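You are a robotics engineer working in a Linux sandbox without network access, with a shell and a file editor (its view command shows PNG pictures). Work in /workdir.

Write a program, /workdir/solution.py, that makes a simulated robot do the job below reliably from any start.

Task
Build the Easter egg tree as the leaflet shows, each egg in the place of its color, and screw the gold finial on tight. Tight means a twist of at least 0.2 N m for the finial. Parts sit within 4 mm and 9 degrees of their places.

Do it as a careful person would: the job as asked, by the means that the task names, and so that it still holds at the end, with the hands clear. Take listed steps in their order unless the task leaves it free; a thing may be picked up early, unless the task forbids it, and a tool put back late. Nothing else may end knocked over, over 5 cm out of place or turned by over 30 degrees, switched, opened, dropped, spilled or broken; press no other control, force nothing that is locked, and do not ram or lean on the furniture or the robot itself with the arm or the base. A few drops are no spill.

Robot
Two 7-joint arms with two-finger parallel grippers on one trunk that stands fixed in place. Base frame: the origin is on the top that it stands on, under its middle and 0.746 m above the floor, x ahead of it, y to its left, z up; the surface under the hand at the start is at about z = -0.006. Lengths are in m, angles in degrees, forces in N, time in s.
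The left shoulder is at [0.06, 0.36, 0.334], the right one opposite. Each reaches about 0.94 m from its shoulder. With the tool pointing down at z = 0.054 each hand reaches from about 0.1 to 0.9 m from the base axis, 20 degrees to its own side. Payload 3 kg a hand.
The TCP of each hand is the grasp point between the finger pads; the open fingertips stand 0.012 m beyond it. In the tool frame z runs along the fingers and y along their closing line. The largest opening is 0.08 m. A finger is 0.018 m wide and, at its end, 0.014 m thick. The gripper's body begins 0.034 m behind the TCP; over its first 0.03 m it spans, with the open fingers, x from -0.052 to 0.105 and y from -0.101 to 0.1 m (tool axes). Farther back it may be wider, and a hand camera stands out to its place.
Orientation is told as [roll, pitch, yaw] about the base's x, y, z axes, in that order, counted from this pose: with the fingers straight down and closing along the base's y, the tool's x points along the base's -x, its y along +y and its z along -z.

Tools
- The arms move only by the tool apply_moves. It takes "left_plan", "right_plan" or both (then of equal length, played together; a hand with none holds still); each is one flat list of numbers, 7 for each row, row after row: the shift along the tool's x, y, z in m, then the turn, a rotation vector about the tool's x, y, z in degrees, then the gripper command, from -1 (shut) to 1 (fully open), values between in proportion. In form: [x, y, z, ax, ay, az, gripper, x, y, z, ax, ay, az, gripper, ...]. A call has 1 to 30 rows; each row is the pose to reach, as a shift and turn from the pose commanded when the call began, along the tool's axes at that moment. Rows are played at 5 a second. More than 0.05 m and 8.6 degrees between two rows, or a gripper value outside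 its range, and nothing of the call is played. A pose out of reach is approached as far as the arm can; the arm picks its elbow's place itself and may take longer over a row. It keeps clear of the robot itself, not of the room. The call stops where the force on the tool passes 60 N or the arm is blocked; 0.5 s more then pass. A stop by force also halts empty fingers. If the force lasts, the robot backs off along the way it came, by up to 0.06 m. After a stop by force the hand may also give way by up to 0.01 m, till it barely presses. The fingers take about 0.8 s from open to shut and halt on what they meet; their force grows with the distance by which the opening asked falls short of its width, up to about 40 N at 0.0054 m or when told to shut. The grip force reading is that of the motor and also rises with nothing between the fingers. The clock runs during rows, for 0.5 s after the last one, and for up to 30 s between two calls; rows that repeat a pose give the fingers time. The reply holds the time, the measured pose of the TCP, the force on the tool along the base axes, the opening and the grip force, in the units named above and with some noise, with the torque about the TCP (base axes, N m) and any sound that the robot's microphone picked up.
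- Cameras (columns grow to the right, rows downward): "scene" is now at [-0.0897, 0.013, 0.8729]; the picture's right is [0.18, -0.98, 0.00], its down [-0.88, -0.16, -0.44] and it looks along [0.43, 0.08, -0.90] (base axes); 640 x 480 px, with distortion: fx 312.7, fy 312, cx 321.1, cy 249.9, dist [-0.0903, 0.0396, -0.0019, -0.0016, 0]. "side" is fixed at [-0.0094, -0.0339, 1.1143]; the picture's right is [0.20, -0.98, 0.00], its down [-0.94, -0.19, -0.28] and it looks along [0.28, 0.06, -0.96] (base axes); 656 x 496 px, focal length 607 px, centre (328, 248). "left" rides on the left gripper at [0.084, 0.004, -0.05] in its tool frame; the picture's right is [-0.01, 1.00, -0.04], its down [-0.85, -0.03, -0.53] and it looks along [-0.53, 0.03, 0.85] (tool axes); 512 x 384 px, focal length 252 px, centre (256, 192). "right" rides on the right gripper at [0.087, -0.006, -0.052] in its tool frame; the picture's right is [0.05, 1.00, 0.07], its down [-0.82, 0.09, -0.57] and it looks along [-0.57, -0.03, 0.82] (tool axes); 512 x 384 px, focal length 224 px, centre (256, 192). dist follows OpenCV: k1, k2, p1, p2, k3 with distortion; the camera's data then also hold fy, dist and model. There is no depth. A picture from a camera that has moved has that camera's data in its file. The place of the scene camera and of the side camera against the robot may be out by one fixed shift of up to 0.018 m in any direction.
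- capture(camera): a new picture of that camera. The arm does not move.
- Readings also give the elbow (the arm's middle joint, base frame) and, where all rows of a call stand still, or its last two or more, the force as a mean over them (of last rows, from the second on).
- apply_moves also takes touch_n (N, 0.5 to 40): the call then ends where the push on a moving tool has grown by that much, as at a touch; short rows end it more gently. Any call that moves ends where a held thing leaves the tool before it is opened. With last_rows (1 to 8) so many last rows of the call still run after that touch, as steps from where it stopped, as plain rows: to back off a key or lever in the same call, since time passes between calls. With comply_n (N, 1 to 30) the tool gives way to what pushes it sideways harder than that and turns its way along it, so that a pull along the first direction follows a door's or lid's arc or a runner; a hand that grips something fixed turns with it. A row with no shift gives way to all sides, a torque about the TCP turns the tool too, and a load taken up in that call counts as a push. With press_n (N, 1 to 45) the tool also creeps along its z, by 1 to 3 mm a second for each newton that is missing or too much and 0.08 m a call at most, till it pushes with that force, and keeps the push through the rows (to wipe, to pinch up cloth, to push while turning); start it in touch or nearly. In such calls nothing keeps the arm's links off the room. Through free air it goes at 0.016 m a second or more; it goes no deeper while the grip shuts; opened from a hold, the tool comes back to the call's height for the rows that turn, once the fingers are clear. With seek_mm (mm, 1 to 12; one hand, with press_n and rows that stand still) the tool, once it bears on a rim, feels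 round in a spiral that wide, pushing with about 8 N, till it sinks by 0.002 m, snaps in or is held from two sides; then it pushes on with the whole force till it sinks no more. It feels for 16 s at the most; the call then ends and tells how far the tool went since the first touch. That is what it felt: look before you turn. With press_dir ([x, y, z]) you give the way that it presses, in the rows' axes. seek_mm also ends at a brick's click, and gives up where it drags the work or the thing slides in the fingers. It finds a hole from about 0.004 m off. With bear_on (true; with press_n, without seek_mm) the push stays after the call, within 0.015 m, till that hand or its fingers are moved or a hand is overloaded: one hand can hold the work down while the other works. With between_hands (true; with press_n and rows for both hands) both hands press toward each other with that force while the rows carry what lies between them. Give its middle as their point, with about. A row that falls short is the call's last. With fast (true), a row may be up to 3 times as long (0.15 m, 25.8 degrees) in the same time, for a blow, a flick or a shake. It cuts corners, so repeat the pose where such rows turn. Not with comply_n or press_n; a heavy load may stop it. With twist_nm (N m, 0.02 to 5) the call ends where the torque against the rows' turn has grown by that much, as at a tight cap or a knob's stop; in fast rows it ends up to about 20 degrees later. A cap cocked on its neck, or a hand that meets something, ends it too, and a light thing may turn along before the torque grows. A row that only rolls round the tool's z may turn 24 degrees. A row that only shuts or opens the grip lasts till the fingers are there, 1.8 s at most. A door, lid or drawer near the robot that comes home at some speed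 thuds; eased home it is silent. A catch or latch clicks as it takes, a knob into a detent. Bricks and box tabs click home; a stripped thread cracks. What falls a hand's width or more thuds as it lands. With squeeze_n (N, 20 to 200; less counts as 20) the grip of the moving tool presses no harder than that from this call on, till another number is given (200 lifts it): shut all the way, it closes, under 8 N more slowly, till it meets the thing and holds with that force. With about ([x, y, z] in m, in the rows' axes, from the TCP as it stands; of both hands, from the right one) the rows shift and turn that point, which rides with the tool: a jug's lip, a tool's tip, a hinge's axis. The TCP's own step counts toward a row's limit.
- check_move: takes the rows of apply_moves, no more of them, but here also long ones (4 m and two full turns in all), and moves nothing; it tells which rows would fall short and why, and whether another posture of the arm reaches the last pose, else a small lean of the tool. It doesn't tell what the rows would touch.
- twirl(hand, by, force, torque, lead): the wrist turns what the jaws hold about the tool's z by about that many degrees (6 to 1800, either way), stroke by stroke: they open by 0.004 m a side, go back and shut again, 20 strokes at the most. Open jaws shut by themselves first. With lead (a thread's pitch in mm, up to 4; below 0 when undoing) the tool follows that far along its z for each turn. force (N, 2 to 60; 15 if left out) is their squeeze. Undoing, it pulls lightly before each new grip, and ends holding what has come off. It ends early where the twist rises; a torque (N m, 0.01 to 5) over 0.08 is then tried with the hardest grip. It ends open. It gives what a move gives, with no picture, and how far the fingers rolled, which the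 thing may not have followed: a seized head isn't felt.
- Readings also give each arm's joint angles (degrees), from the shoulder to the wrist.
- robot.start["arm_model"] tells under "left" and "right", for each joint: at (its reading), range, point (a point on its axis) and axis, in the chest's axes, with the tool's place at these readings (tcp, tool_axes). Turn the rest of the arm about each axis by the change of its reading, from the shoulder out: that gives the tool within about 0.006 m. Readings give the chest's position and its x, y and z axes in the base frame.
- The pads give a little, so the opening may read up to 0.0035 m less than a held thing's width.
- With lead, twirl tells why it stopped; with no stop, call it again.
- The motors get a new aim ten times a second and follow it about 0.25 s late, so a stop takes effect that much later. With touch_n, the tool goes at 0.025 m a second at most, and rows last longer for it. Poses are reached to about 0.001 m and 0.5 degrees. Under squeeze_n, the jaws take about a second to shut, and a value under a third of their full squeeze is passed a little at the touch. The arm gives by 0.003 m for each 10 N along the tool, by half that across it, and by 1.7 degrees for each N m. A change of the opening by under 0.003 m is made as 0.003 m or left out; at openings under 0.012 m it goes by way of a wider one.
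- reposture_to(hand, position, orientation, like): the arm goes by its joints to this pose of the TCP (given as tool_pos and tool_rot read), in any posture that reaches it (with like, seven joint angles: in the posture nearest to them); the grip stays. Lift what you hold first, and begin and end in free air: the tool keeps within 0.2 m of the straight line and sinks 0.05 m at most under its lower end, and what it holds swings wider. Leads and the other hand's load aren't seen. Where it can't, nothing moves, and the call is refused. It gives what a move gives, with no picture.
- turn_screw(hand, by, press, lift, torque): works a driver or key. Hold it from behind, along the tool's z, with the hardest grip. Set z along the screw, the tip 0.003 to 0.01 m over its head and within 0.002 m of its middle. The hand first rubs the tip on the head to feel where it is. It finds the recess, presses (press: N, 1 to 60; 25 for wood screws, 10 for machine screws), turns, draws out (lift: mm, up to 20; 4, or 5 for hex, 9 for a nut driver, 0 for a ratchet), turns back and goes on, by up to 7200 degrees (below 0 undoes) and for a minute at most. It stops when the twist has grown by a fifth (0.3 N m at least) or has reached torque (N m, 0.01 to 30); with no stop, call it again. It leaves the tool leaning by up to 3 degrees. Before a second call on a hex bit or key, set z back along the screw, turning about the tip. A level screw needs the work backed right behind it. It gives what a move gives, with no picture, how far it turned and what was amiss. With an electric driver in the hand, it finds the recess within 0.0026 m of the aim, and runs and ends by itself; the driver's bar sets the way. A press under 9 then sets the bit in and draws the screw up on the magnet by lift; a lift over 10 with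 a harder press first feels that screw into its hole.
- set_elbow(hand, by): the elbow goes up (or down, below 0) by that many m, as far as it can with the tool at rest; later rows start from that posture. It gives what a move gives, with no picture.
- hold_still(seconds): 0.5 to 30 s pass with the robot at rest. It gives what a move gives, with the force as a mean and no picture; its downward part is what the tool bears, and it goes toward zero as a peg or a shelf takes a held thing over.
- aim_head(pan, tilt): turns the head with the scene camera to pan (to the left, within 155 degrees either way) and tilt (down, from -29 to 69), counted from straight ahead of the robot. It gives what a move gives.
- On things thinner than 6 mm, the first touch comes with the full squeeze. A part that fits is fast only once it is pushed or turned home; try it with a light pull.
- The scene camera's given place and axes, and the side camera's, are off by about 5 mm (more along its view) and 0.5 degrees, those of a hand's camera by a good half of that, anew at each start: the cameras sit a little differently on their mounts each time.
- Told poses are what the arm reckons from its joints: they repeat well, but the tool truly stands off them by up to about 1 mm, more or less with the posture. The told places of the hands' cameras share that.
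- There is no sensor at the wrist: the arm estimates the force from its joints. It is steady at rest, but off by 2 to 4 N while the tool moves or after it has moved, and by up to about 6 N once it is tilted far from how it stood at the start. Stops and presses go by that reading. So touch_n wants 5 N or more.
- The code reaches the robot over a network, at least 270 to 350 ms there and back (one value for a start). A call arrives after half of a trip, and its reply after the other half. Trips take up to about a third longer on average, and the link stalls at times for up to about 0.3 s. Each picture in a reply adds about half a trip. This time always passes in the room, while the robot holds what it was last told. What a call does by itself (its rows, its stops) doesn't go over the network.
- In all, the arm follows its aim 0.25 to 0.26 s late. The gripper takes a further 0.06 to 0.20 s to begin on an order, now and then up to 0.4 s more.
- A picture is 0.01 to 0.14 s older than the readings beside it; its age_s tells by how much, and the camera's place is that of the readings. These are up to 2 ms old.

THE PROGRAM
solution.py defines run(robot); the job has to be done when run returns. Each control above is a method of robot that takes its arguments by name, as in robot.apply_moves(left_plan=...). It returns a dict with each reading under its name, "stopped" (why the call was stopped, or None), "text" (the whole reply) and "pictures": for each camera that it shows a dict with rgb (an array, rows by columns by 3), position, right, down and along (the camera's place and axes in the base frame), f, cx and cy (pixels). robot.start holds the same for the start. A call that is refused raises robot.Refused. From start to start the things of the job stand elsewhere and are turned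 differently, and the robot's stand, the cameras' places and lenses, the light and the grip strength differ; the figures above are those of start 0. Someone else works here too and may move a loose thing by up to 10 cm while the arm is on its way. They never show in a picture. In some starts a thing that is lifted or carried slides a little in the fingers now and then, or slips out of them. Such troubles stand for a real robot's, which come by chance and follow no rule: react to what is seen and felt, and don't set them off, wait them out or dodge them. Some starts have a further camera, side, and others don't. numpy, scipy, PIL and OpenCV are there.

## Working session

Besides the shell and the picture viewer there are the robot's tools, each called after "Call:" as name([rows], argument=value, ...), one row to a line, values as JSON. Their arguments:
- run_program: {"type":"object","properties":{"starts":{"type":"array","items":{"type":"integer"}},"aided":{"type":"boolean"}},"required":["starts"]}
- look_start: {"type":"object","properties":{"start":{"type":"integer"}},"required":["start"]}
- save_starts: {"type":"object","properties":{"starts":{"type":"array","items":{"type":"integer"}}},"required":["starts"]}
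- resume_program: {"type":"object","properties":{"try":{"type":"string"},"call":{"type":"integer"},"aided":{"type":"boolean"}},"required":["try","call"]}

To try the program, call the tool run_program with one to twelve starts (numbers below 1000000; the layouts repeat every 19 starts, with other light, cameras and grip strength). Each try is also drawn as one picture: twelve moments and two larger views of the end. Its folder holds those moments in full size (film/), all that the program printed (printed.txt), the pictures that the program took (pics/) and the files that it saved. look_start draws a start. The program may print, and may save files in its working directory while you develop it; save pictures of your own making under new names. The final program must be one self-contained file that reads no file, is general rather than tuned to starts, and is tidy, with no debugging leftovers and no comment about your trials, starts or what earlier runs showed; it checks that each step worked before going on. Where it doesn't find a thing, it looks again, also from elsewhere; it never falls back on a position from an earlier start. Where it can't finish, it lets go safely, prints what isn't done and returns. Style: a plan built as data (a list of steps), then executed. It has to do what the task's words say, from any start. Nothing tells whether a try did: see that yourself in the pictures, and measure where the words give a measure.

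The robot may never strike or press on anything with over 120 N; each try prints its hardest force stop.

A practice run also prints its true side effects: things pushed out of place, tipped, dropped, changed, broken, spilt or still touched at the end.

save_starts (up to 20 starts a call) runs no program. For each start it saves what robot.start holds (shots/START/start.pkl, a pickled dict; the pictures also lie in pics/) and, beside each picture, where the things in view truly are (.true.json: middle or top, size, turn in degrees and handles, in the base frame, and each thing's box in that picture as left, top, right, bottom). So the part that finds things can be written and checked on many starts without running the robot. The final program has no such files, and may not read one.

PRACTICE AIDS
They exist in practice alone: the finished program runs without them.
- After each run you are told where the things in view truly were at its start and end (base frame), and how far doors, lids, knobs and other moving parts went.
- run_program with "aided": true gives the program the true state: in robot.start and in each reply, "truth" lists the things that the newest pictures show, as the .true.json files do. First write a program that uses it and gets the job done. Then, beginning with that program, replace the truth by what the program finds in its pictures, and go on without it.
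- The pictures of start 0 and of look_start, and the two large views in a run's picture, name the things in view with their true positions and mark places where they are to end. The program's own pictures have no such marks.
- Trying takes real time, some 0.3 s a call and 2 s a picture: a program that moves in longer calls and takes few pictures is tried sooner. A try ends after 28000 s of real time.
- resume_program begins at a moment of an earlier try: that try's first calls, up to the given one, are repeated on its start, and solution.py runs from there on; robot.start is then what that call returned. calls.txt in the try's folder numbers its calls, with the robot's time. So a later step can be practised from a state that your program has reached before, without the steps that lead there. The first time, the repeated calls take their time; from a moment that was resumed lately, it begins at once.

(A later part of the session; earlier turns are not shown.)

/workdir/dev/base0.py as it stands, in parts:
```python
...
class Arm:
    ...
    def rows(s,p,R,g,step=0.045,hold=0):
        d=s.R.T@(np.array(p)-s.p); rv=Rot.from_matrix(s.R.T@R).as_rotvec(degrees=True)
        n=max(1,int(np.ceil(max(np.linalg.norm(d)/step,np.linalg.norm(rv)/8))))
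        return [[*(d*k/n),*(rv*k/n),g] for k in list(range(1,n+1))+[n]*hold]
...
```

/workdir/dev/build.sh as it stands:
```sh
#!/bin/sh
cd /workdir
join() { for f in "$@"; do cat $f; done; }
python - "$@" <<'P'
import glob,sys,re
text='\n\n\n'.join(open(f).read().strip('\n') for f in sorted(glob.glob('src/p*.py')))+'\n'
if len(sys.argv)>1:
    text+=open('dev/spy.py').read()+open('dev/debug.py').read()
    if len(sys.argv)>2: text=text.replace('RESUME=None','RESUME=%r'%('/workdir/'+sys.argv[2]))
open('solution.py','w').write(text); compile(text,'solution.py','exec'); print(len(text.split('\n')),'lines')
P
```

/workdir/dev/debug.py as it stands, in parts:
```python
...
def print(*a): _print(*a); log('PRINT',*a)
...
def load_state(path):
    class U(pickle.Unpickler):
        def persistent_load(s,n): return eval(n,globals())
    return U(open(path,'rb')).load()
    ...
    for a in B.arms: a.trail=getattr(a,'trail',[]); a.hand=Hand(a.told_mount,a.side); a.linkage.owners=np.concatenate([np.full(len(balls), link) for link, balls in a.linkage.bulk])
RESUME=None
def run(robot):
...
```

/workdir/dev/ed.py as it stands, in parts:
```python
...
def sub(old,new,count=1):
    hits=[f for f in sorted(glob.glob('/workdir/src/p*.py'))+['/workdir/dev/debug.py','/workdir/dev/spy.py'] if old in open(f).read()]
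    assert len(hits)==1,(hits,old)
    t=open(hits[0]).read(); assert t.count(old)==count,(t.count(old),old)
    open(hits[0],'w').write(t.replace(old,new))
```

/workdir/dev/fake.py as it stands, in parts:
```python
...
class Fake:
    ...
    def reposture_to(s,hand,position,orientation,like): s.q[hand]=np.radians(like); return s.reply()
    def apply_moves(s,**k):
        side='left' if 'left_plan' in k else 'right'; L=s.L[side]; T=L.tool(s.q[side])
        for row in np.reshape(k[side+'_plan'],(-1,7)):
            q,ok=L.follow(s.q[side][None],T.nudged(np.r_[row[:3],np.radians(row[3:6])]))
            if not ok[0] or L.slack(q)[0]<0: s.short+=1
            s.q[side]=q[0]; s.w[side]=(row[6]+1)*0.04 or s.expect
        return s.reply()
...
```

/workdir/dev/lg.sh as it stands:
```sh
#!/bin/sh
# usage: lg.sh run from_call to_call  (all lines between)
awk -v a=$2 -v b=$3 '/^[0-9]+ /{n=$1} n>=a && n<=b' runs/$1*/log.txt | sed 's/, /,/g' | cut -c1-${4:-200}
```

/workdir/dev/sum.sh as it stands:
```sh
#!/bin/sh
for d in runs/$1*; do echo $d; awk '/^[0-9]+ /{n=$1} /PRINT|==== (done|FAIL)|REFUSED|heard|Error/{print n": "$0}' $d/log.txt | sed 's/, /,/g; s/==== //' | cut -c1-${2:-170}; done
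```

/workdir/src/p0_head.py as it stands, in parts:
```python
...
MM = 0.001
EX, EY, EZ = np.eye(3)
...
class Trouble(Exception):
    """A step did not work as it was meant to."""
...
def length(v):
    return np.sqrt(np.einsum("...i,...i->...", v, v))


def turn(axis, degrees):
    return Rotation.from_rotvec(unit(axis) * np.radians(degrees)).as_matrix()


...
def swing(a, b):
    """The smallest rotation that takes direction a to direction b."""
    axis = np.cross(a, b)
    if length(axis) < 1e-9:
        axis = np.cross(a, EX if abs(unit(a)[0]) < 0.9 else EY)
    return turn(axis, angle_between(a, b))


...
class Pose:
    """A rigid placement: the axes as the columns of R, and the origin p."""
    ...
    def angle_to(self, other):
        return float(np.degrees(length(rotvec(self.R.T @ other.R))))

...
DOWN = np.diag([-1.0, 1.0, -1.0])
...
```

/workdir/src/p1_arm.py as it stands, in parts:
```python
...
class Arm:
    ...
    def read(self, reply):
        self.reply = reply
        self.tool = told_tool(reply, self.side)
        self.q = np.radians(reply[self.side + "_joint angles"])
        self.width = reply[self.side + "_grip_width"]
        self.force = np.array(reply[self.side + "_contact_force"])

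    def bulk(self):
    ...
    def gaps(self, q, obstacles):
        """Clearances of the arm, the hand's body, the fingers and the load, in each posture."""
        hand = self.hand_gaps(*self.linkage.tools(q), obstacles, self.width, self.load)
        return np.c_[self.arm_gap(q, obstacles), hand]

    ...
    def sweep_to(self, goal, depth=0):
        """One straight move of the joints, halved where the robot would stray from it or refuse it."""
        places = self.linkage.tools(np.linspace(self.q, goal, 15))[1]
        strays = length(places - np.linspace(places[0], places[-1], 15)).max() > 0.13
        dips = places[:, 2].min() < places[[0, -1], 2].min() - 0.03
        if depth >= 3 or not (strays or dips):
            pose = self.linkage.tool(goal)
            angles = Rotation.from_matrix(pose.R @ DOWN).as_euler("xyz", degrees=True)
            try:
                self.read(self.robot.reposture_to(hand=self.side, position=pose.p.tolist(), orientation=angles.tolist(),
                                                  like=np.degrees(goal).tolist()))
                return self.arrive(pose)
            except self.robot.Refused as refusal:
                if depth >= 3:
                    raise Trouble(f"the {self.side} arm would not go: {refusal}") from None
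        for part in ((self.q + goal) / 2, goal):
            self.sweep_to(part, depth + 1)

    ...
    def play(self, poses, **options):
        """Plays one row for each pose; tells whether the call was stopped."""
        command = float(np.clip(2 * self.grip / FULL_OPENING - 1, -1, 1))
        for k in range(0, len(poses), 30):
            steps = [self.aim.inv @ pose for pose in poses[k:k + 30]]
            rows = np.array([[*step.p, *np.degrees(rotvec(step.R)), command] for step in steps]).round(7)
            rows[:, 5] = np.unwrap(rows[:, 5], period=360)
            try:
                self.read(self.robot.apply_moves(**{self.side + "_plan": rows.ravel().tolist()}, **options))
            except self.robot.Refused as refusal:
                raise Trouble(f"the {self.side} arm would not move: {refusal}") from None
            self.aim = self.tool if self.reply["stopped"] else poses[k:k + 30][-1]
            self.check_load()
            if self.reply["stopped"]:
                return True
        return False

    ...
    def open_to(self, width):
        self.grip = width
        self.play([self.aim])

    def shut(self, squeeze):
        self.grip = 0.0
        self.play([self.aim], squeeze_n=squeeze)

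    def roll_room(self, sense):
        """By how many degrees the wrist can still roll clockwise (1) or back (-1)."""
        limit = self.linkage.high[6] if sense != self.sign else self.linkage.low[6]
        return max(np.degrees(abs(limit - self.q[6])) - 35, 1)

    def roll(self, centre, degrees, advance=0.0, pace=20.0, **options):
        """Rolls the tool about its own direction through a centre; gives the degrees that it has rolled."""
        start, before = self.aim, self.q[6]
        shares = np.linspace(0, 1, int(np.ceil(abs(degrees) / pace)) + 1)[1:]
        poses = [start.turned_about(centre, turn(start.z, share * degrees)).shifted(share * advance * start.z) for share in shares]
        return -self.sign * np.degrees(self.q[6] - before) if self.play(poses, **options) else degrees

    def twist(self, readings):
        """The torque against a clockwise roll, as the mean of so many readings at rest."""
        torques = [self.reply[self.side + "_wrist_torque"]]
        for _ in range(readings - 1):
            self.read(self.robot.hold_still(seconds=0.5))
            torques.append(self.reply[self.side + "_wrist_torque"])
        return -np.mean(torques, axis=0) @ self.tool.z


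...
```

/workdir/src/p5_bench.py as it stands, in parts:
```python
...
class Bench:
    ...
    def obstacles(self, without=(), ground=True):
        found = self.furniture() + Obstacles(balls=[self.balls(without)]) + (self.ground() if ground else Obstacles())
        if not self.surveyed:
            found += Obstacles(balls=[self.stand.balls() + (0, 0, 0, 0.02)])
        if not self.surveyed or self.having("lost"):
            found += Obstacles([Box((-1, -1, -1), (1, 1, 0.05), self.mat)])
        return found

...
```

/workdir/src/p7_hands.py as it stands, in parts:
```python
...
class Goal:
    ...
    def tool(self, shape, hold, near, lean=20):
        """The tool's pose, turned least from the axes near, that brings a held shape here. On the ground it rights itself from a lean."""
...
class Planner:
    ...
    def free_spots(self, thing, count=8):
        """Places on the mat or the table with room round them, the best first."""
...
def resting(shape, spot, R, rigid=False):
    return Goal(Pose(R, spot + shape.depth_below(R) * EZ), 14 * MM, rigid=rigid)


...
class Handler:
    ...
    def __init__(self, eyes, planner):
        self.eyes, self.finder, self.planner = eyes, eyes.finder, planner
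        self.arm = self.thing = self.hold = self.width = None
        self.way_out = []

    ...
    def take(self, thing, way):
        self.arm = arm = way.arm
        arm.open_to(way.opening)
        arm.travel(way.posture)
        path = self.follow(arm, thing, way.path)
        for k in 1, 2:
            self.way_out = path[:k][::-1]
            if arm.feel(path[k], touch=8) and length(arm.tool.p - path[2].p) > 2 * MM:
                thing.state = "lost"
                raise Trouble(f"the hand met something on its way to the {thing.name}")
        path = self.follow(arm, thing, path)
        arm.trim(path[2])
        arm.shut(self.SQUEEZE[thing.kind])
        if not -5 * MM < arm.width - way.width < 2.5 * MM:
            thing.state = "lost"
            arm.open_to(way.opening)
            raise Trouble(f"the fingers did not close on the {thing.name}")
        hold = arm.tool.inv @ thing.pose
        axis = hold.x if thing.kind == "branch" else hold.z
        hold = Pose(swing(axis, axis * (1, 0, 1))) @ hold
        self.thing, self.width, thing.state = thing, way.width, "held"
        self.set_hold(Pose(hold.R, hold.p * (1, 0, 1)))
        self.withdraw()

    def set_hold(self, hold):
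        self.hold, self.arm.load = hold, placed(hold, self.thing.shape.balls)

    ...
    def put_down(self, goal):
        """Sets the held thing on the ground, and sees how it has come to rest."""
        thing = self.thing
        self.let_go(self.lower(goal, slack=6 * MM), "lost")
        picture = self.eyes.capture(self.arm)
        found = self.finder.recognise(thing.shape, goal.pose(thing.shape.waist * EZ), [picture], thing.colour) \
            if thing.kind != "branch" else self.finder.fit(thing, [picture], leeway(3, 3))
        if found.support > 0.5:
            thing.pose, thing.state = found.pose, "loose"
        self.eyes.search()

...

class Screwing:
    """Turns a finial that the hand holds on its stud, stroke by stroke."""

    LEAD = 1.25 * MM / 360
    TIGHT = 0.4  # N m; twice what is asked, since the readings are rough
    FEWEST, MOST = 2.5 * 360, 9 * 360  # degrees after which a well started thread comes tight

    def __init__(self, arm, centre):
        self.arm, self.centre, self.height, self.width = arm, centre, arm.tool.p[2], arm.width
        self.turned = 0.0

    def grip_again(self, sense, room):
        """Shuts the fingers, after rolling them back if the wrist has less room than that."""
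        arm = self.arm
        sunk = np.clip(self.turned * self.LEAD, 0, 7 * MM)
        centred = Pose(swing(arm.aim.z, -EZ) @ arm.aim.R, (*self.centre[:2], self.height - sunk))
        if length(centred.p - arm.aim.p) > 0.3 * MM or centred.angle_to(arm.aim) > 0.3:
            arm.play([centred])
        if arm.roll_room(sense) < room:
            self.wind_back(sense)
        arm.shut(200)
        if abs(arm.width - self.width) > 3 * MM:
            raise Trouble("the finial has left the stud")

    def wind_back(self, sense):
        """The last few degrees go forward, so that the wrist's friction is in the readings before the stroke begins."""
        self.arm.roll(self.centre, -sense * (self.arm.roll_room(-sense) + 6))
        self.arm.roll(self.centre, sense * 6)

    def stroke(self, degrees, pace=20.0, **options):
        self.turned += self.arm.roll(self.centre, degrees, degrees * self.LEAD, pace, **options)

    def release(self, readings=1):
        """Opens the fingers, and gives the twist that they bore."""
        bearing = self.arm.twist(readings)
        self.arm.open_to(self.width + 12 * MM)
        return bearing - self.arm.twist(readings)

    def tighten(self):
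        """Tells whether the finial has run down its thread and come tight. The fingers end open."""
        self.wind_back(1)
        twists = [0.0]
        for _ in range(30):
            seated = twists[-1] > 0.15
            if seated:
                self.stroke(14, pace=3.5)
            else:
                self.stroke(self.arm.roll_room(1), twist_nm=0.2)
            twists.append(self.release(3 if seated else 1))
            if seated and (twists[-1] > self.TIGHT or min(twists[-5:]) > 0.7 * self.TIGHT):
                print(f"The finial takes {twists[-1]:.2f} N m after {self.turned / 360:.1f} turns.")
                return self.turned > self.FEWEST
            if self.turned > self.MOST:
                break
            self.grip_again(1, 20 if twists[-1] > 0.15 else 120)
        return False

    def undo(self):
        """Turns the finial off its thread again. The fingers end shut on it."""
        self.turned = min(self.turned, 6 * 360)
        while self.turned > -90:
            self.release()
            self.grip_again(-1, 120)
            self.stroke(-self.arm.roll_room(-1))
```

```bash
cd /workdir && cat src/p6_eyes.py; cat dev/fake.py
```

```text
# ---------------------------------------------------------------- looking

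def cheapest(options, judge):
    """The best (cost, result) among (cost, details...) options; judge gives a further (cost, result) or None."""
    best = None
    for cost, *details in sorted(options, key=lambda option: option[0]):
        if best and cost + 0.6 >= best[0]:
            break
        verdict = judge(*details)
        if verdict and (best is None or cost + verdict[0] < best[0]):
            best = cost + verdict[0], verdict[1]
    return best


class Eyes:
    """Brings the cameras to where they see what is needed."""

    SIGHT = unit((0, -0.17, 1))
    SHEET_VIEWS = (  # the point on the sheet, distance, yaw, slope, roll
        ((-0.06, 0.17), 0.24, -35, 42, 0), ((0, 0.16), 0.34, 0, 50, -65), ((0.1, 0.08), 0.19, 10, 50, 0),
        ((0.04, 0.19), 0.2, 35, 35, 0), ((0, 0.16), 0.3, 0, 50, 65))
    SWEEP = ((-0.24, 0.1), (-0.16, 0.27), (-0.12, 0.42), (0.12, 0.42), (0.16, 0.27), (0.08, 0.12))  # on one side of the mat
    OUTSKIRTS = ((-0.35, 0.15), (-0.28, 0.54), (0, 0.54), (0.3, 0.5), (0.32, 0.28))

    def __init__(self, robot, arms):
        self.robot, self.arms = robot, arms
        self.bench = self.finder = None
        self.whites = {}

    def capture(self, arm):
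        data = self.robot.capture(camera=arm.side)["pictures"][arm.side]
        tool = told_camera(data) @ arm.told_mount.inv
        picture = Picture(data, tool @ arm.mount, arm.side)
        picture.white = self.whites.get(arm.side, picture.white)
        arm.tool = tool
        for box in Hand.fingers(arm.width) + arm.hand.body[:1]:
            picture.cover(tool(box.corners))
        return picture

    def aiming(self, arm, point, distance, yaw, slope, roll=0.0):
        """The tool's pose from which its camera has a point well in view."""
        sight = arm.mount.R @ self.SIGHT
        R = tool_axes(yaw, slope - np.degrees(np.arcsin(sight[2]))) @ turn(sight, roll)
        return Pose(R, point - R @ (arm.mount.p + distance * sight))

    def view_from(self, point, options):
        """Goes to the best of these (cost, arm, pose) vantages and gives a list of the picture from there; empty if there is none."""
        obstacles = self.bench.obstacles()

        def judge(arm, pose):
            if arm.hand_gaps(*stacked([pose]), obstacles, arm.width, arm.load).min() < 0.015:
                return None
            eye = pose(arm.mount.p)
            line = np.linspace(eye, point + 0.04 * unit(eye - point), 12)
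            hidden = (obstacles + arm.robot_obstacles()).gap(line).min() < 0.008
            found = arm.posture_for([pose], obstacles)
            return found and (found[0] + 3 * hidden, (arm, pose, found[1]))

        for _ in range(3):
            best = cheapest(options, judge)
            if best is None:
                break
            arm, pose, q = best[1]
            try:
                arm.travel(q)
                return [self.capture(arm)]
            except Trouble as trouble:
                print("Looking from elsewhere:", trouble)
                options = [option for option in options if option[1] is not arm or option[2].angle_to(pose) > 25]
        return []

    def look_at(self, point, distance, slope=65, yaw=None, arms=None):
        """A picture of a point, about so far off and so steeply down, and along yaw if that is given."""
        options = []
        for arm in arms or self.arms:
            aside = 0.8 * max(0.0, -arm.sign * point[1] / 0.2) + 0.3 * arm.parked
            for turned, steeper, farther in itertools.product(range(-180, 180, 20), (0, -15, 15, 30), (0, 0.06, 0.14)):
                cost = aside + abs(steeper) / 25 + farther * 12 + (abs(turned) / 400 if yaw is None else abs(turned) / 20)
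                options.append((cost, arm, self.aiming(arm, point, distance + farther, (yaw or 0) + turned, slope + steeper)))
        return self.view_from(point, options)

    def find_mat(self):
        kit = Kit(0.96)
        for pan, tilt in (None, None), (0, 62), (15, 55), (-15, 55):
            if pan is not None:
                self.robot.aim_head(pan=pan, tilt=tilt)
            data = self.robot.capture(camera="scene")["pictures"]["scene"]
            mat, contrast = locate_mat(Picture(data, told_camera(data), "scene"), np.array(Kit.MAT[:2]) * kit.mm)
            if contrast > 0.05:
                self.bench = Bench(kit, mat)
                self.finder = Finder(self.bench, np.vstack([TRUNK] + [arm.linkage.column for arm in self.arms]) - (0, 0, 0, 0.01))
                for arm in self.arms:
                    arm.surroundings = self.bench.obstacles
                return
        raise Trouble("the mat is not in sight")

    def sheet_pictures(self, arm):
        sheet, pictures = self.bench.sheet, []
        for at, distance, yaw, slope, roll in self.SHEET_VIEWS:
            point = sheet((*at, 0))
            options = [(4 * (1 - share) + steeper / 20 + farther * 15, arm,
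                        self.aiming(arm, point, distance + farther, heading(-sheet.z) + share * yaw, slope + steeper, share * roll))
                       for share in (1, 0.8, 0.6) for steeper in (0, 8, 16) for farther in (0, 0.04, 0.08)]
            pictures += self.view_from(point, options)
        return pictures

    def sweep(self, arm, spots, distance=0.3):
        return [picture for x, y in spots for picture in self.look_at(self.bench.mat((x, arm.sign * y, 0)), distance, 70, arms=[arm])]

    def round_tree(self, arm, height, distance, slope, yaws):
        point, ahead = self.bench.stand.pose(height * EZ), heading(self.bench.mat.x)
        return [picture for yaw in yaws for picture in self.look_at(point, distance, slope, ahead - arm.sign * yaw, [arm])]

    def survey(self):
        """Looks over the bench, learns how the hand cameras sit, and measures the kit. Gives the pictures."""
        self.find_mat()
        bench, pictures = self.bench, []
        for distance in 0.3, 0.24:
            for arm in self.arms[::-1]:
                pictures += self.sweep(arm, self.SWEEP, distance) + self.sheet_pictures(arm)
                pictures += self.round_tree(arm, 0.16, 0.16, 45, (20, 70))
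            corrections, doubts, bench.sheet = calibrate(pictures, bench.sheet, bench.SHEET)
            if max(doubts.values()) < 0.3 * MM:
                break
        else:
            raise Trouble("the hand cameras do not see enough of the leaflet")
        paper = lattice(bench.sheet, (-0.17, 0.02), (0.17, 0.28), 6 * MM)
        for arm in self.arms:
            own = [picture for picture in pictures if picture.name == arm.side]
            arm.mount, self.whites[arm.side] = arm.mount.nudged(corrections[arm.side]), paper_white(own, paper)
            for picture in own:
                picture.pose, picture.white = picture.pose.nudged(corrections[arm.side]), self.whites[arm.side]
        if not self.finder.measure_mat(pictures):
            pictures += [picture for arm in self.arms for picture in self.sweep(arm, self.SWEEP, 0.22)]
            if not self.finder.measure_mat(pictures):
                raise Trouble("the stand is not found on the mat")
        return pictures

    def read_leaflet(self, pictures):
        for yaw in 0, 30, -30, None:
            layout = self.finder.read_leaflet(pictures)
            if layout:
                self.bench.surveyed = True
                return layout
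            if yaw is not None:
                pictures = self.look_at(self.bench.sheet((0.1, 0.05, 0)), 0.2, 55, heading(-self.bench.sheet.z) + yaw)
        raise Trouble("the leaflet cannot be read")

    def further_looks(self):
        """Lists of new pictures: of where lost things were last seen or glimpsed, and of ever more of the bench."""
        sweeps = [lambda arm: self.sweep(arm, self.SWEEP, 0.25), lambda arm: self.sweep(arm, self.OUTSKIRTS),
                  lambda arm: self.round_tree(arm, 0.02, 0.28, 40, (0, 50, 100))]
        sweeps, visited = list(itertools.product(sweeps, sorted(self.arms, key=lambda arm: arm.parked))), []
        while True:
            hints = [np.r_[thing.pose.p[:2], self.bench.mat.p[2]] for thing in self.bench.having("lost") if thing.pose]
            hints = [hint for hint in hints if all(length(hint - other) > 0.02 for other in visited)]
            if hints and len(visited) < 8:
                visited.append(hints[0])
                for yaws in (-40, 40), (-120, 120):
                    yield [picture for yaw in yaws for picture in self.look_at(hints[0], 0.26, 70, yaw)]
            elif sweeps:
                sweep, arm = sweeps.pop(0)
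                yield sweep(arm)
            else:
                return

    def search(self):
        """Looks on till all lost things are found. What stays unseen is given up."""
        pictures = []
        if self.bench.having("lost"):
            for more in self.further_looks():
                pictures += more
                if pictures and self.finder.find_lost(pictures, (16, 28, 42)):
                    return
        for thing in self.bench.having("lost"):
            print(f"A {thing.name} is nowhere to be seen.")
            thing.state = "gone"
"""Kinematic dry run of the whole plan with an all-knowing finder."""
from dev.st import *
import json,builtins
START=pickle.load(open('/workdir/runs/021_start0/shots.pkl','rb'))['start']
class Refused(Exception): pass
class Fake:
    Refused=Refused
    def __init__(s,start):
        s.start=start; s.L={k:Linkage(start,k) for k in SIDES}; s.q={k:np.radians(start[k+'_joint angles']) for k in SIDES}; s.w={k:0.08 for k in SIDES}; s.n=0; s.expect=0.03; s.short=0
    def reply(s):
        s.n+=1; r=dict(stopped=None,text='')
        for k in SIDES:
            T=s.L[k].tool(s.q[k]); r.update({k+'_tool_pos':T.p,k+'_tool_rot':Rotation.from_matrix(T.R@DOWN).as_euler('xyz',degrees=True),k+'_joint angles':np.degrees(s.q[k]),k+'_grip_width':s.w[k],k+'_contact_force':[0,0,0],k+'_wrist_torque':[0,0,0]})
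        return r
    def reposture_to(s,hand,position,orientation,like): s.q[hand]=np.radians(like); return s.reply()
    def apply_moves(s,**k):
        side='left' if 'left_plan' in k else 'right'; L=s.L[side]; T=L.tool(s.q[side])
        for row in np.reshape(k[side+'_plan'],(-1,7)):
            q,ok=L.follow(s.q[side][None],T.nudged(np.r_[row[:3],np.radians(row[3:6])]))
            if not ok[0] or L.slack(q)[0]<0: s.short+=1
            s.q[side]=q[0]; s.w[side]=(row[6]+1)*0.04 or s.expect
        return s.reply()
class Pic:
    def __init__(s,p): s.pose=p
class Oracle(Finder):
    def fit(s,thing,pictures,spread,guess=None,pivot=None): return Fit(thing.pose,0.8,None,100)
    def in_hand(s,*a): return True
    def check_neighbours(s,*a): pass
    def recognise(s,*a,**k): return Fit(s.goal.pose,0.8,None,100)
def layout(B,rng,kit,plan):
    bench=B.bench; mm=kit.mm; things=bench.things
    slots=list(rng.permutation([-0.06,0.005,0.07,0.135])-0.008)
    robot=Obstacles(balls=[TRUNK]+[a.linkage.column for a in B.arms])
    for t in things:
        if t.kind=='branch': t.pose=bench.mat@Pose(turn(EZ,90+rng.uniform(-7,7)),(slots.pop(),0.246*kit.scale,17*mm)); t.state='loose'
    for t in things:
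        if t.kind!='branch': scatter(B,rng,t,(-0.115,rng.uniform(-0.105,0.105)) if t.kind=='bead' else (-0.1,-0.2) if t.kind=='finial' else (rng.choice([0.023,0.102]),rng.uniform(-0.374,-0.182)),0.13 if rng.random()<0.75 else 0.45,1 if t.kind=='finial' else 0.2 if t.kind=='egg' else 0.03,True)
def scatter(B,rng,t,at,far,tip,local=False):
    bench=B.bench; robot=Obstacles(balls=[TRUNK]+[a.linkage.column for a in B.arms])
    if not local: at=bench.mat.local(at)[:2]
    for _ in range(500):
        xy=at+level(rng.uniform(0,360))[:2]*far*rng.random()**0.7
        if not(-0.27<xy[0]<0.22 and abs(xy[1])<0.46): continue
        p=bench.mat((*xy,0)); p[2]=bench.floor(p)
        R=turn(EZ,rng.uniform(0,360))@turn(EY,(100 if t.kind=='egg' else 90)*(rng.random()<tip)); pose=resting(t.shape,p,R).pose; b=placed(pose,t.shape.balls)
        if ((bench.furniture()+robot+Obstacles(balls=[bench.balls([t])])).gap(b[:,:3])-b[:,3]).min()>0.003 and (bench.ground().gap(b[:,:3])-b[:,3]).min()>-0.003: t.pose,t.state=pose,'loose'; return
def dry(seed,verbose=False):
    rng=np.random.default_rng(seed); robot=Fake(START); B=Builder(robot); kit=Kit(rng.uniform(0.94,1.0))
    mat=Pose(turn(EZ,rng.uniform(*MATS[3])),[rng.uniform(*MATS[k]) for k in range(3)])
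    bench=B.bench=B.eyes.bench=Bench(kit,mat); bench.surveyed=True; B.finder=B.eyes.finder=Oracle(bench,NO_BALLS)
    bench.sheet=bench.sheet.shifted(mat.R@(rng.uniform(-0.01,0.01),rng.uniform(-0.03,0.03),0))
    for a in B.arms: a.surroundings=bench.obstacles; robot.q[a.side]=a.rest; a.parked=True
    for a in B.arms: a.read(robot.reply()); a.aim=a.tool
    B.eyes.capture=lambda arm:Pic(arm.tool@arm.mount)
    col=lambda h:0.2*level(h)[:2]
    B.plan=make_plan(kit,[(0,[col(-150),col(-20)]),(90,[col(140),col(50)]),(0,[col(-20),col(-150)]),(90,[col(50),col(140)])])
    bench.things=list(dict.fromkeys(t for s in B.plan for t in s.parts)); layout(B,rng,kit,B.plan)
    B.planner=Planner(bench,B.arms); H=B.handler=Handler(B.eyes,B.planner); notes=[]; stats=dict(aside=0,worst=[])
    Screwing.tighten=lambda s:True
    old_take=B.planner.to_take
    def to_take(*a,**k):
        t=time.time(); r=old_take(*a,**k)
        if verbose: builtins.print('   to_take',a[0].name,len(a),r and round(r[0],1),'%.1f'%(time.time()-t))
        if r and 'arms' in k and (a[0].name=='longest branch' or not stats.get('held')): robot.expect=r[1].width; stats['held']=round(float(r[0]),1)
        if r: r[1].cost=r[0]
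        return r
    B.planner.to_take=to_take
    def take(thing,way,*a,old=H.take,**k): robot.expect=way.width; stats['worst']+=[(thing.kind[0],round(float(way.cost),1))]*int(way.cost>6); return old(thing,way,*a,**k)
    def put_down(goal,old=H.put_down):
        B.finder.goal=goal; stats['aside']+=1
        if verbose: builtins.print('  aside',H.thing.name,goal.pose.p,goal.rigid)
        return old(goal)
    H.take,H.put_down=take,put_down
    def grope(s):
        t=time.time(); r=GROPE(s); stats.setdefault('grope',[]).append((r and len(r),round(time.time()-t))); return r
    Route.by_groping=grope
    globals_=Builder.attempt.__globals__; globals_['print']=lambda *a:notes.append(' '.join(map(str,a))); B.TRIES=2
    t0=time.time(); moved=rng.integers(1,18)
    for k,step in enumerate(B.plan):
        if verbose: builtins.print(step.text,'%.0f'%(time.time()-t0))
        if k==moved:
            t=rng.choice([t for t in bench.having('loose') if t.kind!='branch']); scatter(B,rng,t,t.pose.p,0.1,0.7 if t.kind!='bead' else 0.2)
        if not B.attempt(step):
            notes.append(str([(t.name,np.round(bench.stand.pose.local(t.pose.p),3).tolist(),round(heading(t.pose.z)),t.upright) for t in step.parts if t.state!='built']))
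            if step.action not in (Builder.clear_ground,Builder.set_egg): break
    B.finish()
    builtins.print(seed,'%.0fs'%(time.time()-t0),'calls',robot.n,'short',robot.short,stats,list(dict.fromkeys(n[:170] for n in notes if 'is built' not in n and 'Not done' not in n)),flush=True)
    return B
GROPE=Route.by_groping
MATS=[(0.32,0.40),(-0.02,0.11),(-0.008,0.012),(-8,8)]
if __name__=='__main__':
    if len(sys.argv)==2: dry(int(sys.argv[1]),True)
    else:
        for s in range(int(sys.argv[1]),int(sys.argv[2])): dry(s)
```

```bash
cd /workdir && cat dev/ed.py && python - <<'P'
from dev.ed import sub
sub('''        self.force = np.array(reply[self.side + "_contact_force"])
''','''
    def ask(self, control, **arguments):
        """Calls a control and takes in its readings. After a stop, both tools aim at where they are."""
        reply = getattr(self.robot, control)(**arguments)
        for arm in self, self.other:
            arm.read(reply)
            if reply["stopped"]:
                arm.aim = arm.tool
''')
sub('''                self.read(self.robot.reposture_to(hand=self.side, position=pose.p.tolist(), orientation=angles.tolist(),
                                                  like=np.degrees(goal).tolist()))
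''','''                self.ask("reposture_to", hand=self.side, position=pose.p.tolist(), orientation=angles.tolist(),
                         like=np.degrees(goal).tolist())
''')
sub('''self.read(self.robot.apply_moves(**{self.side + "_plan": rows.ravel().tolist()}, **options))''',
'''self.ask("apply_moves", **{self.side + "_plan": rows.ravel().tolist()}, **options)''')
sub('''    def twist(self, readings):
        """The torque against a clockwise roll, as the mean of so many readings at rest."""
        torques = [self.reply[self.side + "_wrist_torque"]]
        for _ in range(readings - 1):
            self.read(self.robot.hold_still(seconds=0.5))
            torques.append(self.reply[self.side + "_wrist_torque"])
        return -np.mean(torques, axis=0) @ self.tool.z
''','''    def twist(self):
        """The torque against a clockwise roll."""
        return -self.tool.z @ self.reply[self.side + "_wrist_torque"]
''')
import re
t=open('src/p7_hands.py').read()
a=t.index('class Screwing:')
t=t[:a]+'''class Screwing:
    """Turns a finial that the hand holds on its stud, stroke by stroke."""

    LEAD = 1.25 * MM / 360
    TIGHT = 0.4  # N m; twice what is asked, since the readings are rough
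    FEWEST, MOST = 2.5 * 360, 8 * 360  # degrees after which a well started thread comes tight
    PULL = 16  # degrees

    def __init__(self, arm, centre):
        self.arm, self.centre, self.height, self.width = arm, centre, arm.tool.p[2], arm.width
        self.turned = 0.0

    def grip_again(self, sense, room):
        """Shuts the fingers, after rolling them back if the wrist has less room than that."""
        arm = self.arm
        sunk = np.clip(self.turned * self.LEAD, 0, 7 * MM)
        centred = Pose(swing(arm.aim.z, -EZ) @ arm.aim.R, (*self.centre[:2], self.height - sunk))
        if length(centred.p - arm.aim.p) > 0.3 * MM or centred.angle_to(arm.aim) > 0.3:
            arm.play([centred])
        if arm.roll_room(sense) < room:
            arm.roll(self.centre, -sense * arm.roll_room(-sense))
        arm.shut(200)
        if abs(arm.width - self.width) > 3 * MM:
            raise Trouble("the finial has left the stud")

    def stroke(self, degrees, pace=20.0, **options):
        self.turned += self.arm.roll(self.centre, degrees, degrees * self.LEAD, pace, **options)

    def release(self):
        """Opens the fingers, and gives the twist that they bore."""
        bearing = self.arm.twist()
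        self.arm.open_to(self.width + 12 * MM)
        return bearing - self.arm.twist()

    def tighten(self):
        """Tells whether the finial has run down its thread and come tight. The fingers end open.

        While it runs freely it is spun. Each stroke ends in a slow pull, whose twist is measured at rest.
        """
        twists = [0.0]
        while len(twists) < 30 and self.turned < self.MOST:
            if len(twists) > 1:
                self.grip_again(1, self.PULL if twists[-1] > 0.15 else 120)
            if twists[-1] <= 0.15:
                self.stroke(self.arm.roll_room(1), twist_nm=0.3)
            self.stroke(self.PULL, pace=4)
            twists.append(self.release())
            if twists[-2] > 0.15 and twists[-1] > self.TIGHT or min(twists[-6:]) > 0.6 * self.TIGHT:
                print(f"The finial takes {twists[-1]:.2f} N m after {self.turned / 360:.1f} turns.")
                return self.turned > self.FEWEST
        return False

    def undo(self):
        """Turns the finial off its thread again. The fingers end shut on it."""
        self.turned = min(self.turned, 6 * 360)
        while self.turned > -90:
            self.release()
            self.grip_again(-1, 120)
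            self.stroke(-self.arm.roll_room(-1))
'''
open('src/p7_hands.py','w').write(t)
sub('''        hold = arm.tool.inv @ thing.pose
        axis = hold.x if thing.kind == "branch" else hold.z
        hold = Pose(swing(axis, axis * (1, 0, 1))) @ hold
        self.thing, self.width, thing.state = thing, way.width, "held"
        self.set_hold(Pose(hold.R, hold.p * (1, 0, 1)))
''','''        hold = arm.tool.inv @ thing.pose
        axis = hold.x if thing.kind == "branch" else hold.z
        if abs(axis[1]) < 0.2:
            squared = Pose(swing(axis, axis * (1, 0, 1))) @ hold
            hold = Pose(squared.R, squared.p * (1, 0, 1))
        self.thing, self.width, self.lay, thing.state = thing, way.width, thing.pose, "held"
        self.set_hold(hold)
''')
sub("self.arm = self.thing = self.hold = self.width = None","self.arm = self.thing = self.hold = self.width = self.lay = None")
sub('''        thing = self.thing
        turns = [np.eye(3)] + [turn(EZ, yaw) @ turn(EY, 0 if thing.kind == "branch" else 95) for yaw in (90, 0, 180, 270)]
        for R, spot in itertools.product(turns, self.planner.free_spots(thing)):
            goal = resting(thing.shape, spot, R)
            room =''','''        """A Goal on free ground for the held thing: standing, or else as it lay, or else as it hangs under the hand."""
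        thing, spots = self.thing, self.planner.free_spots(self.thing)
        goals = [resting(thing.shape, spot, np.eye(3)) for spot in spots]
        goals += [resting(thing.shape, spot, turn(EZ, yaw) @ R, rigid=True)
                  for R in (self.lay.R, DOWN @ self.hold.R) for spot in spots for yaw in range(0, 360, 90)]
        for goal in goals:
            room =''')
P
grep -n "\.force" src/*.py; sed -i 's/^RESUME=None/Builder.TRIES=3\nRESUME=None/' dev/debug.py; dev/build.sh debug runs/021_start0/state_314.pkl
(OMP_NUM_THREADS=1 timeout 2400 sh -c 'for s in 2 9 11 16 20 22 23 27 29 33; do python -m dev.fake $s $((s+1)); done' > /tmp/a.txt 2>&1 &) ; head -12 dev/st.py
```

```text
import glob
def sub(old,new,count=1):
    hits=[f for f in sorted(glob.glob('/workdir/src/p*.py'))+['/workdir/dev/debug.py','/workdir/dev/spy.py'] if old in open(f).read()]
    assert len(hits)==1,(hits,old)
    t=open(hits[0]).read(); assert t.count(old)==count,(t.count(old),old)
    open(hits[0],'w').write(t.replace(old,new))
2367 lines
"""load a saved Builder state offline"""
import pickle,time,glob,sys,os
for f in sorted(glob.glob('/workdir/src/p*.py')): exec(compile(open(f).read(),f,'exec'))
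np.set_printoptions(suppress=True,linewidth=200,precision=3)
def load_state(path):
    class U(pickle.Unpickler):
        def persistent_load(s,n): return eval(n,globals())
    return U(open('/workdir/runs/'+path,'rb')).load()
def shots(run): return pickle.load(open('/workdir/runs/%s/shots.pkl'%run,'rb'))['shots']
class Rb: pass
def shot(B,s):
    rb=Rb(); B.eyes.robot=rb; rb.capture=lambda camera:{'pictures':{camera:s['data']}}
```

Call:
resume_program(try="021_start0", call=314, aided=true)

```text
start 0: the program ran to its end; ended at 1273 s after 349 calls; force stops 1, the hardest at 117 N; side effects: none; picture: runs/026_start0/film.png
truly, at the start (base frame, m): longest branch middle [0.361, 0.333, 0.024], turned 86.0 degrees; spacer bead middle [0.472, -0.049, 0.016], turned -168.0 degrees; pink peg egg middle [0.499, 0.13, 0.024], turned 79.0 degrees; blue peg egg middle [0.437, -0.224, 0.024], turned -119.0 degrees; long branch middle [0.488, 0.333, 0.024], turned 80.0 degrees; spacer bead middle [0.218, 0.259, 0.016], turned -115.0 degrees; yellow peg egg middle [0.269, 0.018, 0.024], turned 102.0 degrees; green peg egg middle [0.446, -0.298, 0.024], turned 145.0 degrees; short branch middle [0.275, 0.324, 0.024], turned 80.0 degrees; spacer bead middle [0.17, 0.17, 0.008], turned 75.0 degrees; blue peg egg middle [0.36, -0.131, 0.024], turned -44.0 degrees; pink peg egg middle [0.572, -0.314, 0.009], turned 101.0 degrees; shortest branch middle [0.421, 0.334, 0.024], turned 102.0 degrees; spacer bead middle [0.144, -0.044, 0.008], turned 6.0 degrees; green peg egg middle [0.522, -0.203, 0.024], turned -56.0 degrees; yellow peg egg middle [0.348, -0.3, 0.024], turned -141.0 degrees
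truly, at the end (base frame, m): longest branch middle [0.399, 0.08, 0.06], turned 91.0 degrees; spacer bead middle [0.4, 0.08, 0.074], turned 62.0 degrees; pink peg egg middle [0.396, 0.206, 0.082], turned -81.0 degrees; blue peg egg middle [0.402, -0.046, 0.082], turned 62.0 degrees; long branch middle [0.4, 0.08, 0.098], turned 1.0 degrees; spacer bead middle [0.4, 0.08, 0.112], turned 144.0 degrees; yellow peg egg middle [0.456, 0.081, 0.196], turned -123.0 degrees; green peg egg middle [0.503, 0.083, 0.12], turned -36.0 degrees; short branch middle [0.4, 0.08, 0.136], turned 91.0 degrees; spacer bead middle [0.399, 0.08, 0.15], turned 16.0 degrees; blue peg egg middle [0.398, 0.156, 0.158], turned -164.0 degrees; pink peg egg middle [0.402, 0.004, 0.158], turned -169.0 degrees; shortest branch middle [0.4, 0.08, 0.174], turned -179.0 degrees; spacer bead middle [0.399, 0.081, 0.188], turned 172.0 degrees; green peg egg middle [0.343, 0.079, 0.196], turned 79.0 degrees; yellow peg egg middle [0.296, 0.077, 0.12], turned -7.0 degrees
To screw the finial on tight: something nearby is not where it was.
The finial takes 0.51 N m after 5.3 turns.
To set the pink egg on the longest branch: the left arm did not arrive: stopped (left hand): the force on the tool passed its limit at 117 N (the readings are from after the stop); the commanded pose is now the measured one.
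The tree is built and its finial is tight.
wall 1058 robot 984 calls 663 rss 278
```

```bash
cd /workdir && dev/sum.sh 026; n=$(awk '/^[0-9]+ /{n=$1} /passed its limit/{print n; exit}' runs/026_start0/log.txt); dev/lg.sh 026 $((n-16)) $((n+6)) 190; cat /tmp/a.txt | cut -c1-420
```

```text
runs/026_start0
341: PRINT To screw the finial on tight: something nearby is not where it was.
421: PRINT The finial takes 0.51 N m after 5.3 turns.
432: done screw the finial on tight 583s 
454: done set the blue egg on the longest branch 43s ERR [0.5,-0.2,2.1] tilt 0/0
468: PRINT To set the pink egg on the longest branch: the left arm did not arrive: stopped (left hand): the force on the tool passed its limit at 117 N (the readings are 
502: done set the pink egg on the longest branch 113s ERR [0.5,0.1,1.1] tilt 0/0
531: done set the green egg on the long branch 56s ERR [0.4,-0.3,0.3] tilt 0/0
553: done set the yellow egg on the long branch 51s ERR [0.4,0.4,0.8] tilt 0/0
578: done set the red egg on the short branch 48s 
604: done set the blue egg on the short branch 48s ERR [0.8,0.2,0.8] tilt 0/0
630: done set the yellow egg on the shortest branch 52s ERR [-0.0,-0.0,-0.0] tilt 0/0
654: done set the green egg on the shortest branch 53s ERR [0.9,-0.0,0.1] tilt 0/0
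661: done look the tree over 8s 
662: PRINT The tree is built and its finial is tight.
663: PRINT wall 1058 robot 984 calls 663 rss 278
452 893.3 apply r [0.4022,-0.0456,0.0789] [-0.2,31.0,-60.0] F [1.8,-1.6,-0.7] 0.26 w 0.0451  
453 895.1 apply r [0.4171,-0.0715,0.1308] [-0.2,31.0,-60.1] F [0.0,-0.3,-0.8] 0.16 w 0.0451  
454 capture right #19
    fit blue egg sup 0.53 n 62 d [-0.6,-0.0,-0.7] 1.2
  sits blue egg True
==== done set the blue egg on the longest branch 43s ERR [0.5,-0.2,2.1] tilt 0/0
==== STEP set the pink egg on the longest branch call 454
  to_take pink egg  (2.64,'left',[222.4,-258.0,22.1],'tilt -30') 7.5s
  to_take red egg  None 1.4s
455 905.4 apply l [0.4357,0.4132,0.3345] [0.0,0.1,7.9] F [-3.2,-1.1,0.0] 0.08 w 0.0448  
456 907.7 repos r [0.4376,-0.3205,0.3346] [-0.1,0.0,5.8] F [0.2,0.9,-0.6] 0.03 w 0.0451 [6,-30,0,148,0,62,0] 
457 910.8 repos l [0.4021,-0.1012,0.2525] [-1.4,-17.3,-87.1] F [-3.2,0.8,-0.5] 0.14 w 0.0448 [24,6,28,129,16,34,-48] 
458 912.7 repos l [0.2329,-0.2323,0.0842] [-0.1,-30.0,-111.9] F [-3.5,1.1,1.2] 0.15 w 0.0448 [33,39,38,126,7,2,-58] 
459 capture left #20
    fit yellow egg sup 0.81 n 95 d [-0.1,1.2,0.3] 0.7
    fit pink egg sup 0.72 n 121 d [1.0,0.8,-1.6] 0.1
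460 916.5 apply l [0.2235,-0.257,0.0345] [-0.2,-30.0,-111.8] F [-0.7,0.6,-0.5] 0.1 w 0.0448  
461 918.0 apply l [0.2235,-0.2568,0.0208] [-0.2,-30.0,-111.8] F [-1.5,-1.4,0.7] 0.18 w 0.0448  
462 capture left #21
    fit pink egg sup 0.55 n 132 d [-0.9,-1.0,-0.8] 0.3
463 919.7 apply l [0.2231,-0.2589,0.0195] [-0.1,-30.0,-112.3] F [-2.3,-1.2,0.7] 0.13 w 0.0448  
464 920.7 apply l [0.2228,-0.2576,0.0194] [-0.2,-30.0,-111.7] F [-2.6,-2.6,-0.8] 0.01 w 0.0448  
465 922.4 apply l [0.2228,-0.2578,0.0195] [-0.2,-30.0,-111.8] F [-2.6,-2.6,-0.7] 0.01 w 0.0303  
466 925.2 apply l [0.2334,-0.2313,0.082] [-0.2,-30.0,-111.8] F [-2.0,-1.3,-0.9] 0.0 w 0.0303  
467 928.6 repos l [0.372,0.0993,0.3404] [0.1,-0.1,-96.7] F [-3.1,0.0,0.8] -0.15 w 0.0303 [40,-25,0,143,0,62,-57] 
468 931.2 repos l [0.393,0.1798,0.2148] [-1.1,30.6,-23.6] F [-4.8,0.7,1.1] -0.35 w 0.0303 [25,-1,2,136,3,76,2] ['stopped (left hand): the force on the tool passed its limit at 117 N (the rea
PRINT To set the pink egg on the longest branch: the left arm did not arrive: stopped (left hand): the force on the tool passed its limit at 117 N (the readings are from after the stop); the
469 933.8 repos l [0.4466,0.1463,0.3014] [-4.4,24.8,-19.7] F [-2.4,-0.1,0.4] 0.03 w 0.0303 [24,-2,2,123,7,83,5] 
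470 935.6 repos l [0.2481,0.0746,0.3187] [16.2,55.4,-43.9] F [-3.6,0.4,-1.8] -0.51 w 0.0303 [40,3,19,120,-4,114,8] 
471 937.2 repos l [0.1823,-0.0207,0.1574] [-6.1,52.2,-64.2] F [-3.2,1.2,0.3] -0.26 w 0.0303 [49,24,20,118,3,91,8] 
472 939.0 repos l [0.199,-0.0911,0.0777] [-9.7,61.6,-71.4] F [-3.8,4.0,0.0] -0.05 w 0.0303 [56,50,16,90,-1,103,8] 
473 940.5 repos l [0.2698,-0.1389,0.0667] [0.4,53.2,-44.8] F [-3.5,-0.9,-1.6] -0.5 w 0.0303 [54,54,10,79,7,99,17] 
474 capture left #22
    in hand True sup 0.74/0.74 d [0.1,-0.3,-0.1] [-0.0,-0.1,-0.0] ERR [0.8,-0.4,1.1] tilt 16/16 0.2s
  seat [241.6,-110.2,22.6] goal [240.8,-109.8,18.6]
2 71s calls 300 short 0 {'aside': 2, 'worst': [('e', 7.0)], 'grope': [(3, 0)], 'held': 3.4} []
9 92s calls 318 short 0 {'aside': 4, 'worst': [('e', 9.1), ('e', 6.2)], 'held': 4.2} []
11 81s calls 369 short 0 {'aside': 6, 'worst': [('e', 6.6)], 'grope': [(3, 1), (2, 1), (2, 0), (4, 0)], 'held': 3.3} []
16 117s calls 338 short 0 {'aside': 4, 'worst': [('f', 8.0), ('e', 6.8)], 'grope': [(6, 6), (3, 0), (3, 0), (5, 1), (3, 1), (4, 2), (3, 1), (5, 0)], 'held': 3.5} []
20 155s calls 341 short 0 {'aside': 5, 'worst': [('f', 7.4)], 'grope': [(2, 0), (5, 1)], 'held': 3.6} []
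22 75s calls 343 short 0 {'aside': 5, 'worst': [('e', 6.4)], 'grope': [(3, 0)], 'held': 3.6} []
23 128s calls 377 short 0 {'aside': 5, 'worst': [('f', 6.5), ('e', 7.3), ('e', 7.4)], 'grope': [(2, 0), (4, 0), (4, 2), (5, 1), (6, 13), (4, 1), (8, 2)], 'held': 3.7} ['To set the blue egg on the short branch: the blue egg cannot be put down as it sits in the hand.']
27 90s calls 364 short 0 {'aside': 5, 'worst': [('f', 7.5), ('e', 6.2), ('e', 7.1), ('e', 9.1)], 'grope': [(3, 1), (4, 1), (5, 1)], 'held': 3.5} []
29 66s calls 325 short 0 {'aside': 4, 'worst': [], 'grope': [(4, 0)], 'held': 3.7} []
33 66s calls 333 short 0 {'aside': 5, 'worst': [('e', 7.7)], 'grope': [(3, 0), (3, 0)], 'held': 3.7} []
```

View /workdir/runs/026_start0/film.png

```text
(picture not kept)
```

```bash
cd /workdir && grep -n "^ *15[3-5]\b\|^ *46[7-9]\b" runs/026_start0/calls.txt | cut -c1-400; ls runs/026_start0 runs/026_start0/film | head -40
```

```text
153:153 301.5 s reposture_to
154:154 303.3 s reposture_to
155:155 303.6 s capture
467:467 928.6 s reposture_to
468:468 931.2 s reposture_to
469:469 933.8 s reposture_to
runs/026_start0:
calls.txt
film
film.png
log.txt
pics
printed.txt
shots.pkl
solution.py
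state_314.pkl
state_432.pkl
state_454.pkl
state_502.pkl
state_531.pkl
state_553.pkl
state_578.pkl
state_604.pkl
state_630.pkl
state_654.pkl

runs/026_start0/film:
00_595s.png
01_627s.png
02_700s.png
03_738s.png
04_820s.png
05_865s.png
06_962s.png
07_1014s.png
08_1124s.png
09_1183s.png
10_1273s.png
11_1273s.png
```

```bash
cd /workdir && cat > /tmp/c.py <<'P'
from dev.st import *
B=load_state('026_start0/state_454.pkl')
a=B.arms[0]
for t in B.bench.things: print(t.name,t.state,t.pose.p)
q0=np.radians([40,-25,0,143,0,62,-57]); q1=np.radians([25,-1,2,136,3,76,2])
a.width=0.03
obs=B.bench.obstacles()
for s in np.linspace(0,1.5,16):
    q=q0+(q1-q0)*s; print(round(s,2),a.linkage.tool(q).p,a.gaps(q[None],obs)[0])
P
python /tmp/c.py 2>&1 || PYTHONPATH=. python /tmp/c.py; dev/lg.sh 026 488 502 190
```

```text
longest branch built [0.399 0.08  0.056]
bead built [0.4   0.08  0.112]
bead built [0.4   0.08  0.188]
bead built [0.4   0.08  0.074]
bead built [0.4  0.08 0.15]
long branch built [0.4   0.08  0.093]
short branch built [0.4   0.08  0.131]
shortest branch built [0.4   0.08  0.169]
finial built [0.4   0.08  0.219]
blue egg loose [ 0.36  -0.132  0.018]
blue egg built [ 0.403 -0.046  0.078]
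pink egg loose [ 0.222 -0.259  0.021]
red egg loose [ 0.566 -0.315  0.011]
green egg loose [ 0.446 -0.298  0.018]
green egg loose [ 0.523 -0.204  0.018]
yellow egg loose [ 0.349 -0.301  0.018]
yellow egg loose [0.269 0.018 0.019]
0.0 [0.372 0.099 0.341] [0.126 0.129 0.083 1.   ]
0.1 [0.377 0.106 0.327] [0.118 0.113 0.07  1.   ]
0.2 [0.381 0.114 0.314] [0.112 0.099 0.059 1.   ]
0.3 [0.384 0.122 0.301] [0.109 0.087 0.052 1.   ]
0.4 [0.387 0.13  0.288] [0.11  0.075 0.049 1.   ]
0.5 [0.389 0.138 0.275] [0.114 0.062 0.045 1.   ]
0.6 [0.39  0.147 0.263] [0.108 0.049 0.043 1.   ]
0.7 [0.391 0.155 0.251] [0.097 0.04  0.042 1.   ]
0.8 [0.392 0.164 0.239] [0.089 0.027 0.036 1.   ]
0.9 [0.392 0.173 0.227] [0.081 0.012 0.035 1.   ]
1.0 [0.391 0.181 0.215] [ 0.076 -0.003  0.038  1.   ]
1.1 [0.39  0.19  0.204] [ 0.073 -0.016  0.045  1.   ]
1.2 [0.388 0.198 0.194] [ 0.072 -0.008  0.036  1.   ]
1.3 [0.385 0.207 0.183] [ 0.073 -0.002  0.032  1.   ]
1.4 [0.383 0.215 0.173] [0.076 0.008 0.026 1.   ]
1.5 [0.379 0.223 0.163] [0.081 0.016 0.023 1.   ]
488 capture left #25
    fit pink egg sup 0.80 n 138 d [-0.3,0.3,0.0] 0.0
489 975.4 apply l [0.2449,-0.113,0.0221] [0.1,29.9,30.0] F [-3.4,-1.8,3.0] -0.05 w 0.0303  
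490 977.5 apply l [0.2687,-0.0997,0.0835] [0.1,29.9,30.0] F [-2.7,-1.2,-2.1] 0.1 w 0.0303  
491 979.7 repos l [0.3371,-0.0169,0.2903] [0.3,28.4,37.1] F [-1.5,0.1,-1.0] -0.14 w 0.0303 [36,-8,8,135,33,62,63] 
492 981.3 repos l [0.3957,0.1607,0.2897] [0.6,28.2,52.4] F [-2.3,-0.5,-0.5] -0.04 w 0.0303 [20,-19,0,146,29,66,57] 
493 982.8 repos l [0.3892,0.2391,0.1345] [-0.1,30.1,60.2] F [-4.4,-1.1,0.6] 0.0 w 0.0303 [16,-4,-6,157,41,46,37] 
494 capture left #26
    in hand True sup 0.77/0.80 d [-0.1,-0.2,-0.0] [0.0,-0.7,0.0] ERR [0.3,-0.2,1.1] tilt 0/0 0.2s
495 984.7 apply l [0.4246,0.2188,0.1349] [-0.1,30.1,60.1] F [-6.5,-0.8,1.5] 0.06 w 0.0303  
496 capture left #27
    in hand True sup 0.78/0.80 d [-0.0,-0.0,-0.0] [0.1,-0.3,0.1] ERR [0.1,-0.3,1.4] tilt 1/0 0.2s
    fit longest branch sup 0.83 n 279 d [0.6,0.0,0.7] 0.5
  seat [396.4,206.3,79.9] goal [396.5,206.1,76.9]
497 987.3 apply l [0.3962,0.2061,0.0938] [0.0,31.0,60.1] F [-3.0,-0.6,0.0] 0.09 w 0.0303  
498 990.0 apply l [0.3968,0.2063,0.0804] [0.0,30.9,60.1] F [-4.9,1.3,0.8] 0.31 w 0.0303  ['touch']
499 991.2 apply l [0.3966,0.2064,0.0803] [-0.1,30.8,60.1] F [-4.5,1.6,5.7] 0.32 w 0.0303  
500 992.9 apply l [0.3965,0.2065,0.0803] [0.0,30.9,60.1] F [-5.1,-0.6,0.5] 0.21 w 0.0451  
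501 994.7 apply l [0.4108,0.2326,0.1301] [0.0,30.9,60.2] F [-0.4,-1.7,0.1] -0.16 w 0.0451  
502 capture left #28
    fit pink egg sup 0.78 n 77 d [-0.0,0.2,0.7] 0.4
  sits pink egg True
==== done set the pink egg on the longest branch 113s ERR [0.5,0.1,1.1] tilt 0/0
==== STEP set the green egg on the long branch call 502
  to_take green egg  (1.11,'left',[446.3,-298.1,21.8],'tilt 30') 1.7s
  to_take green egg  (1.34,'right',[522.8,-203.8,21.9],'tilt 30') 0.2s
```

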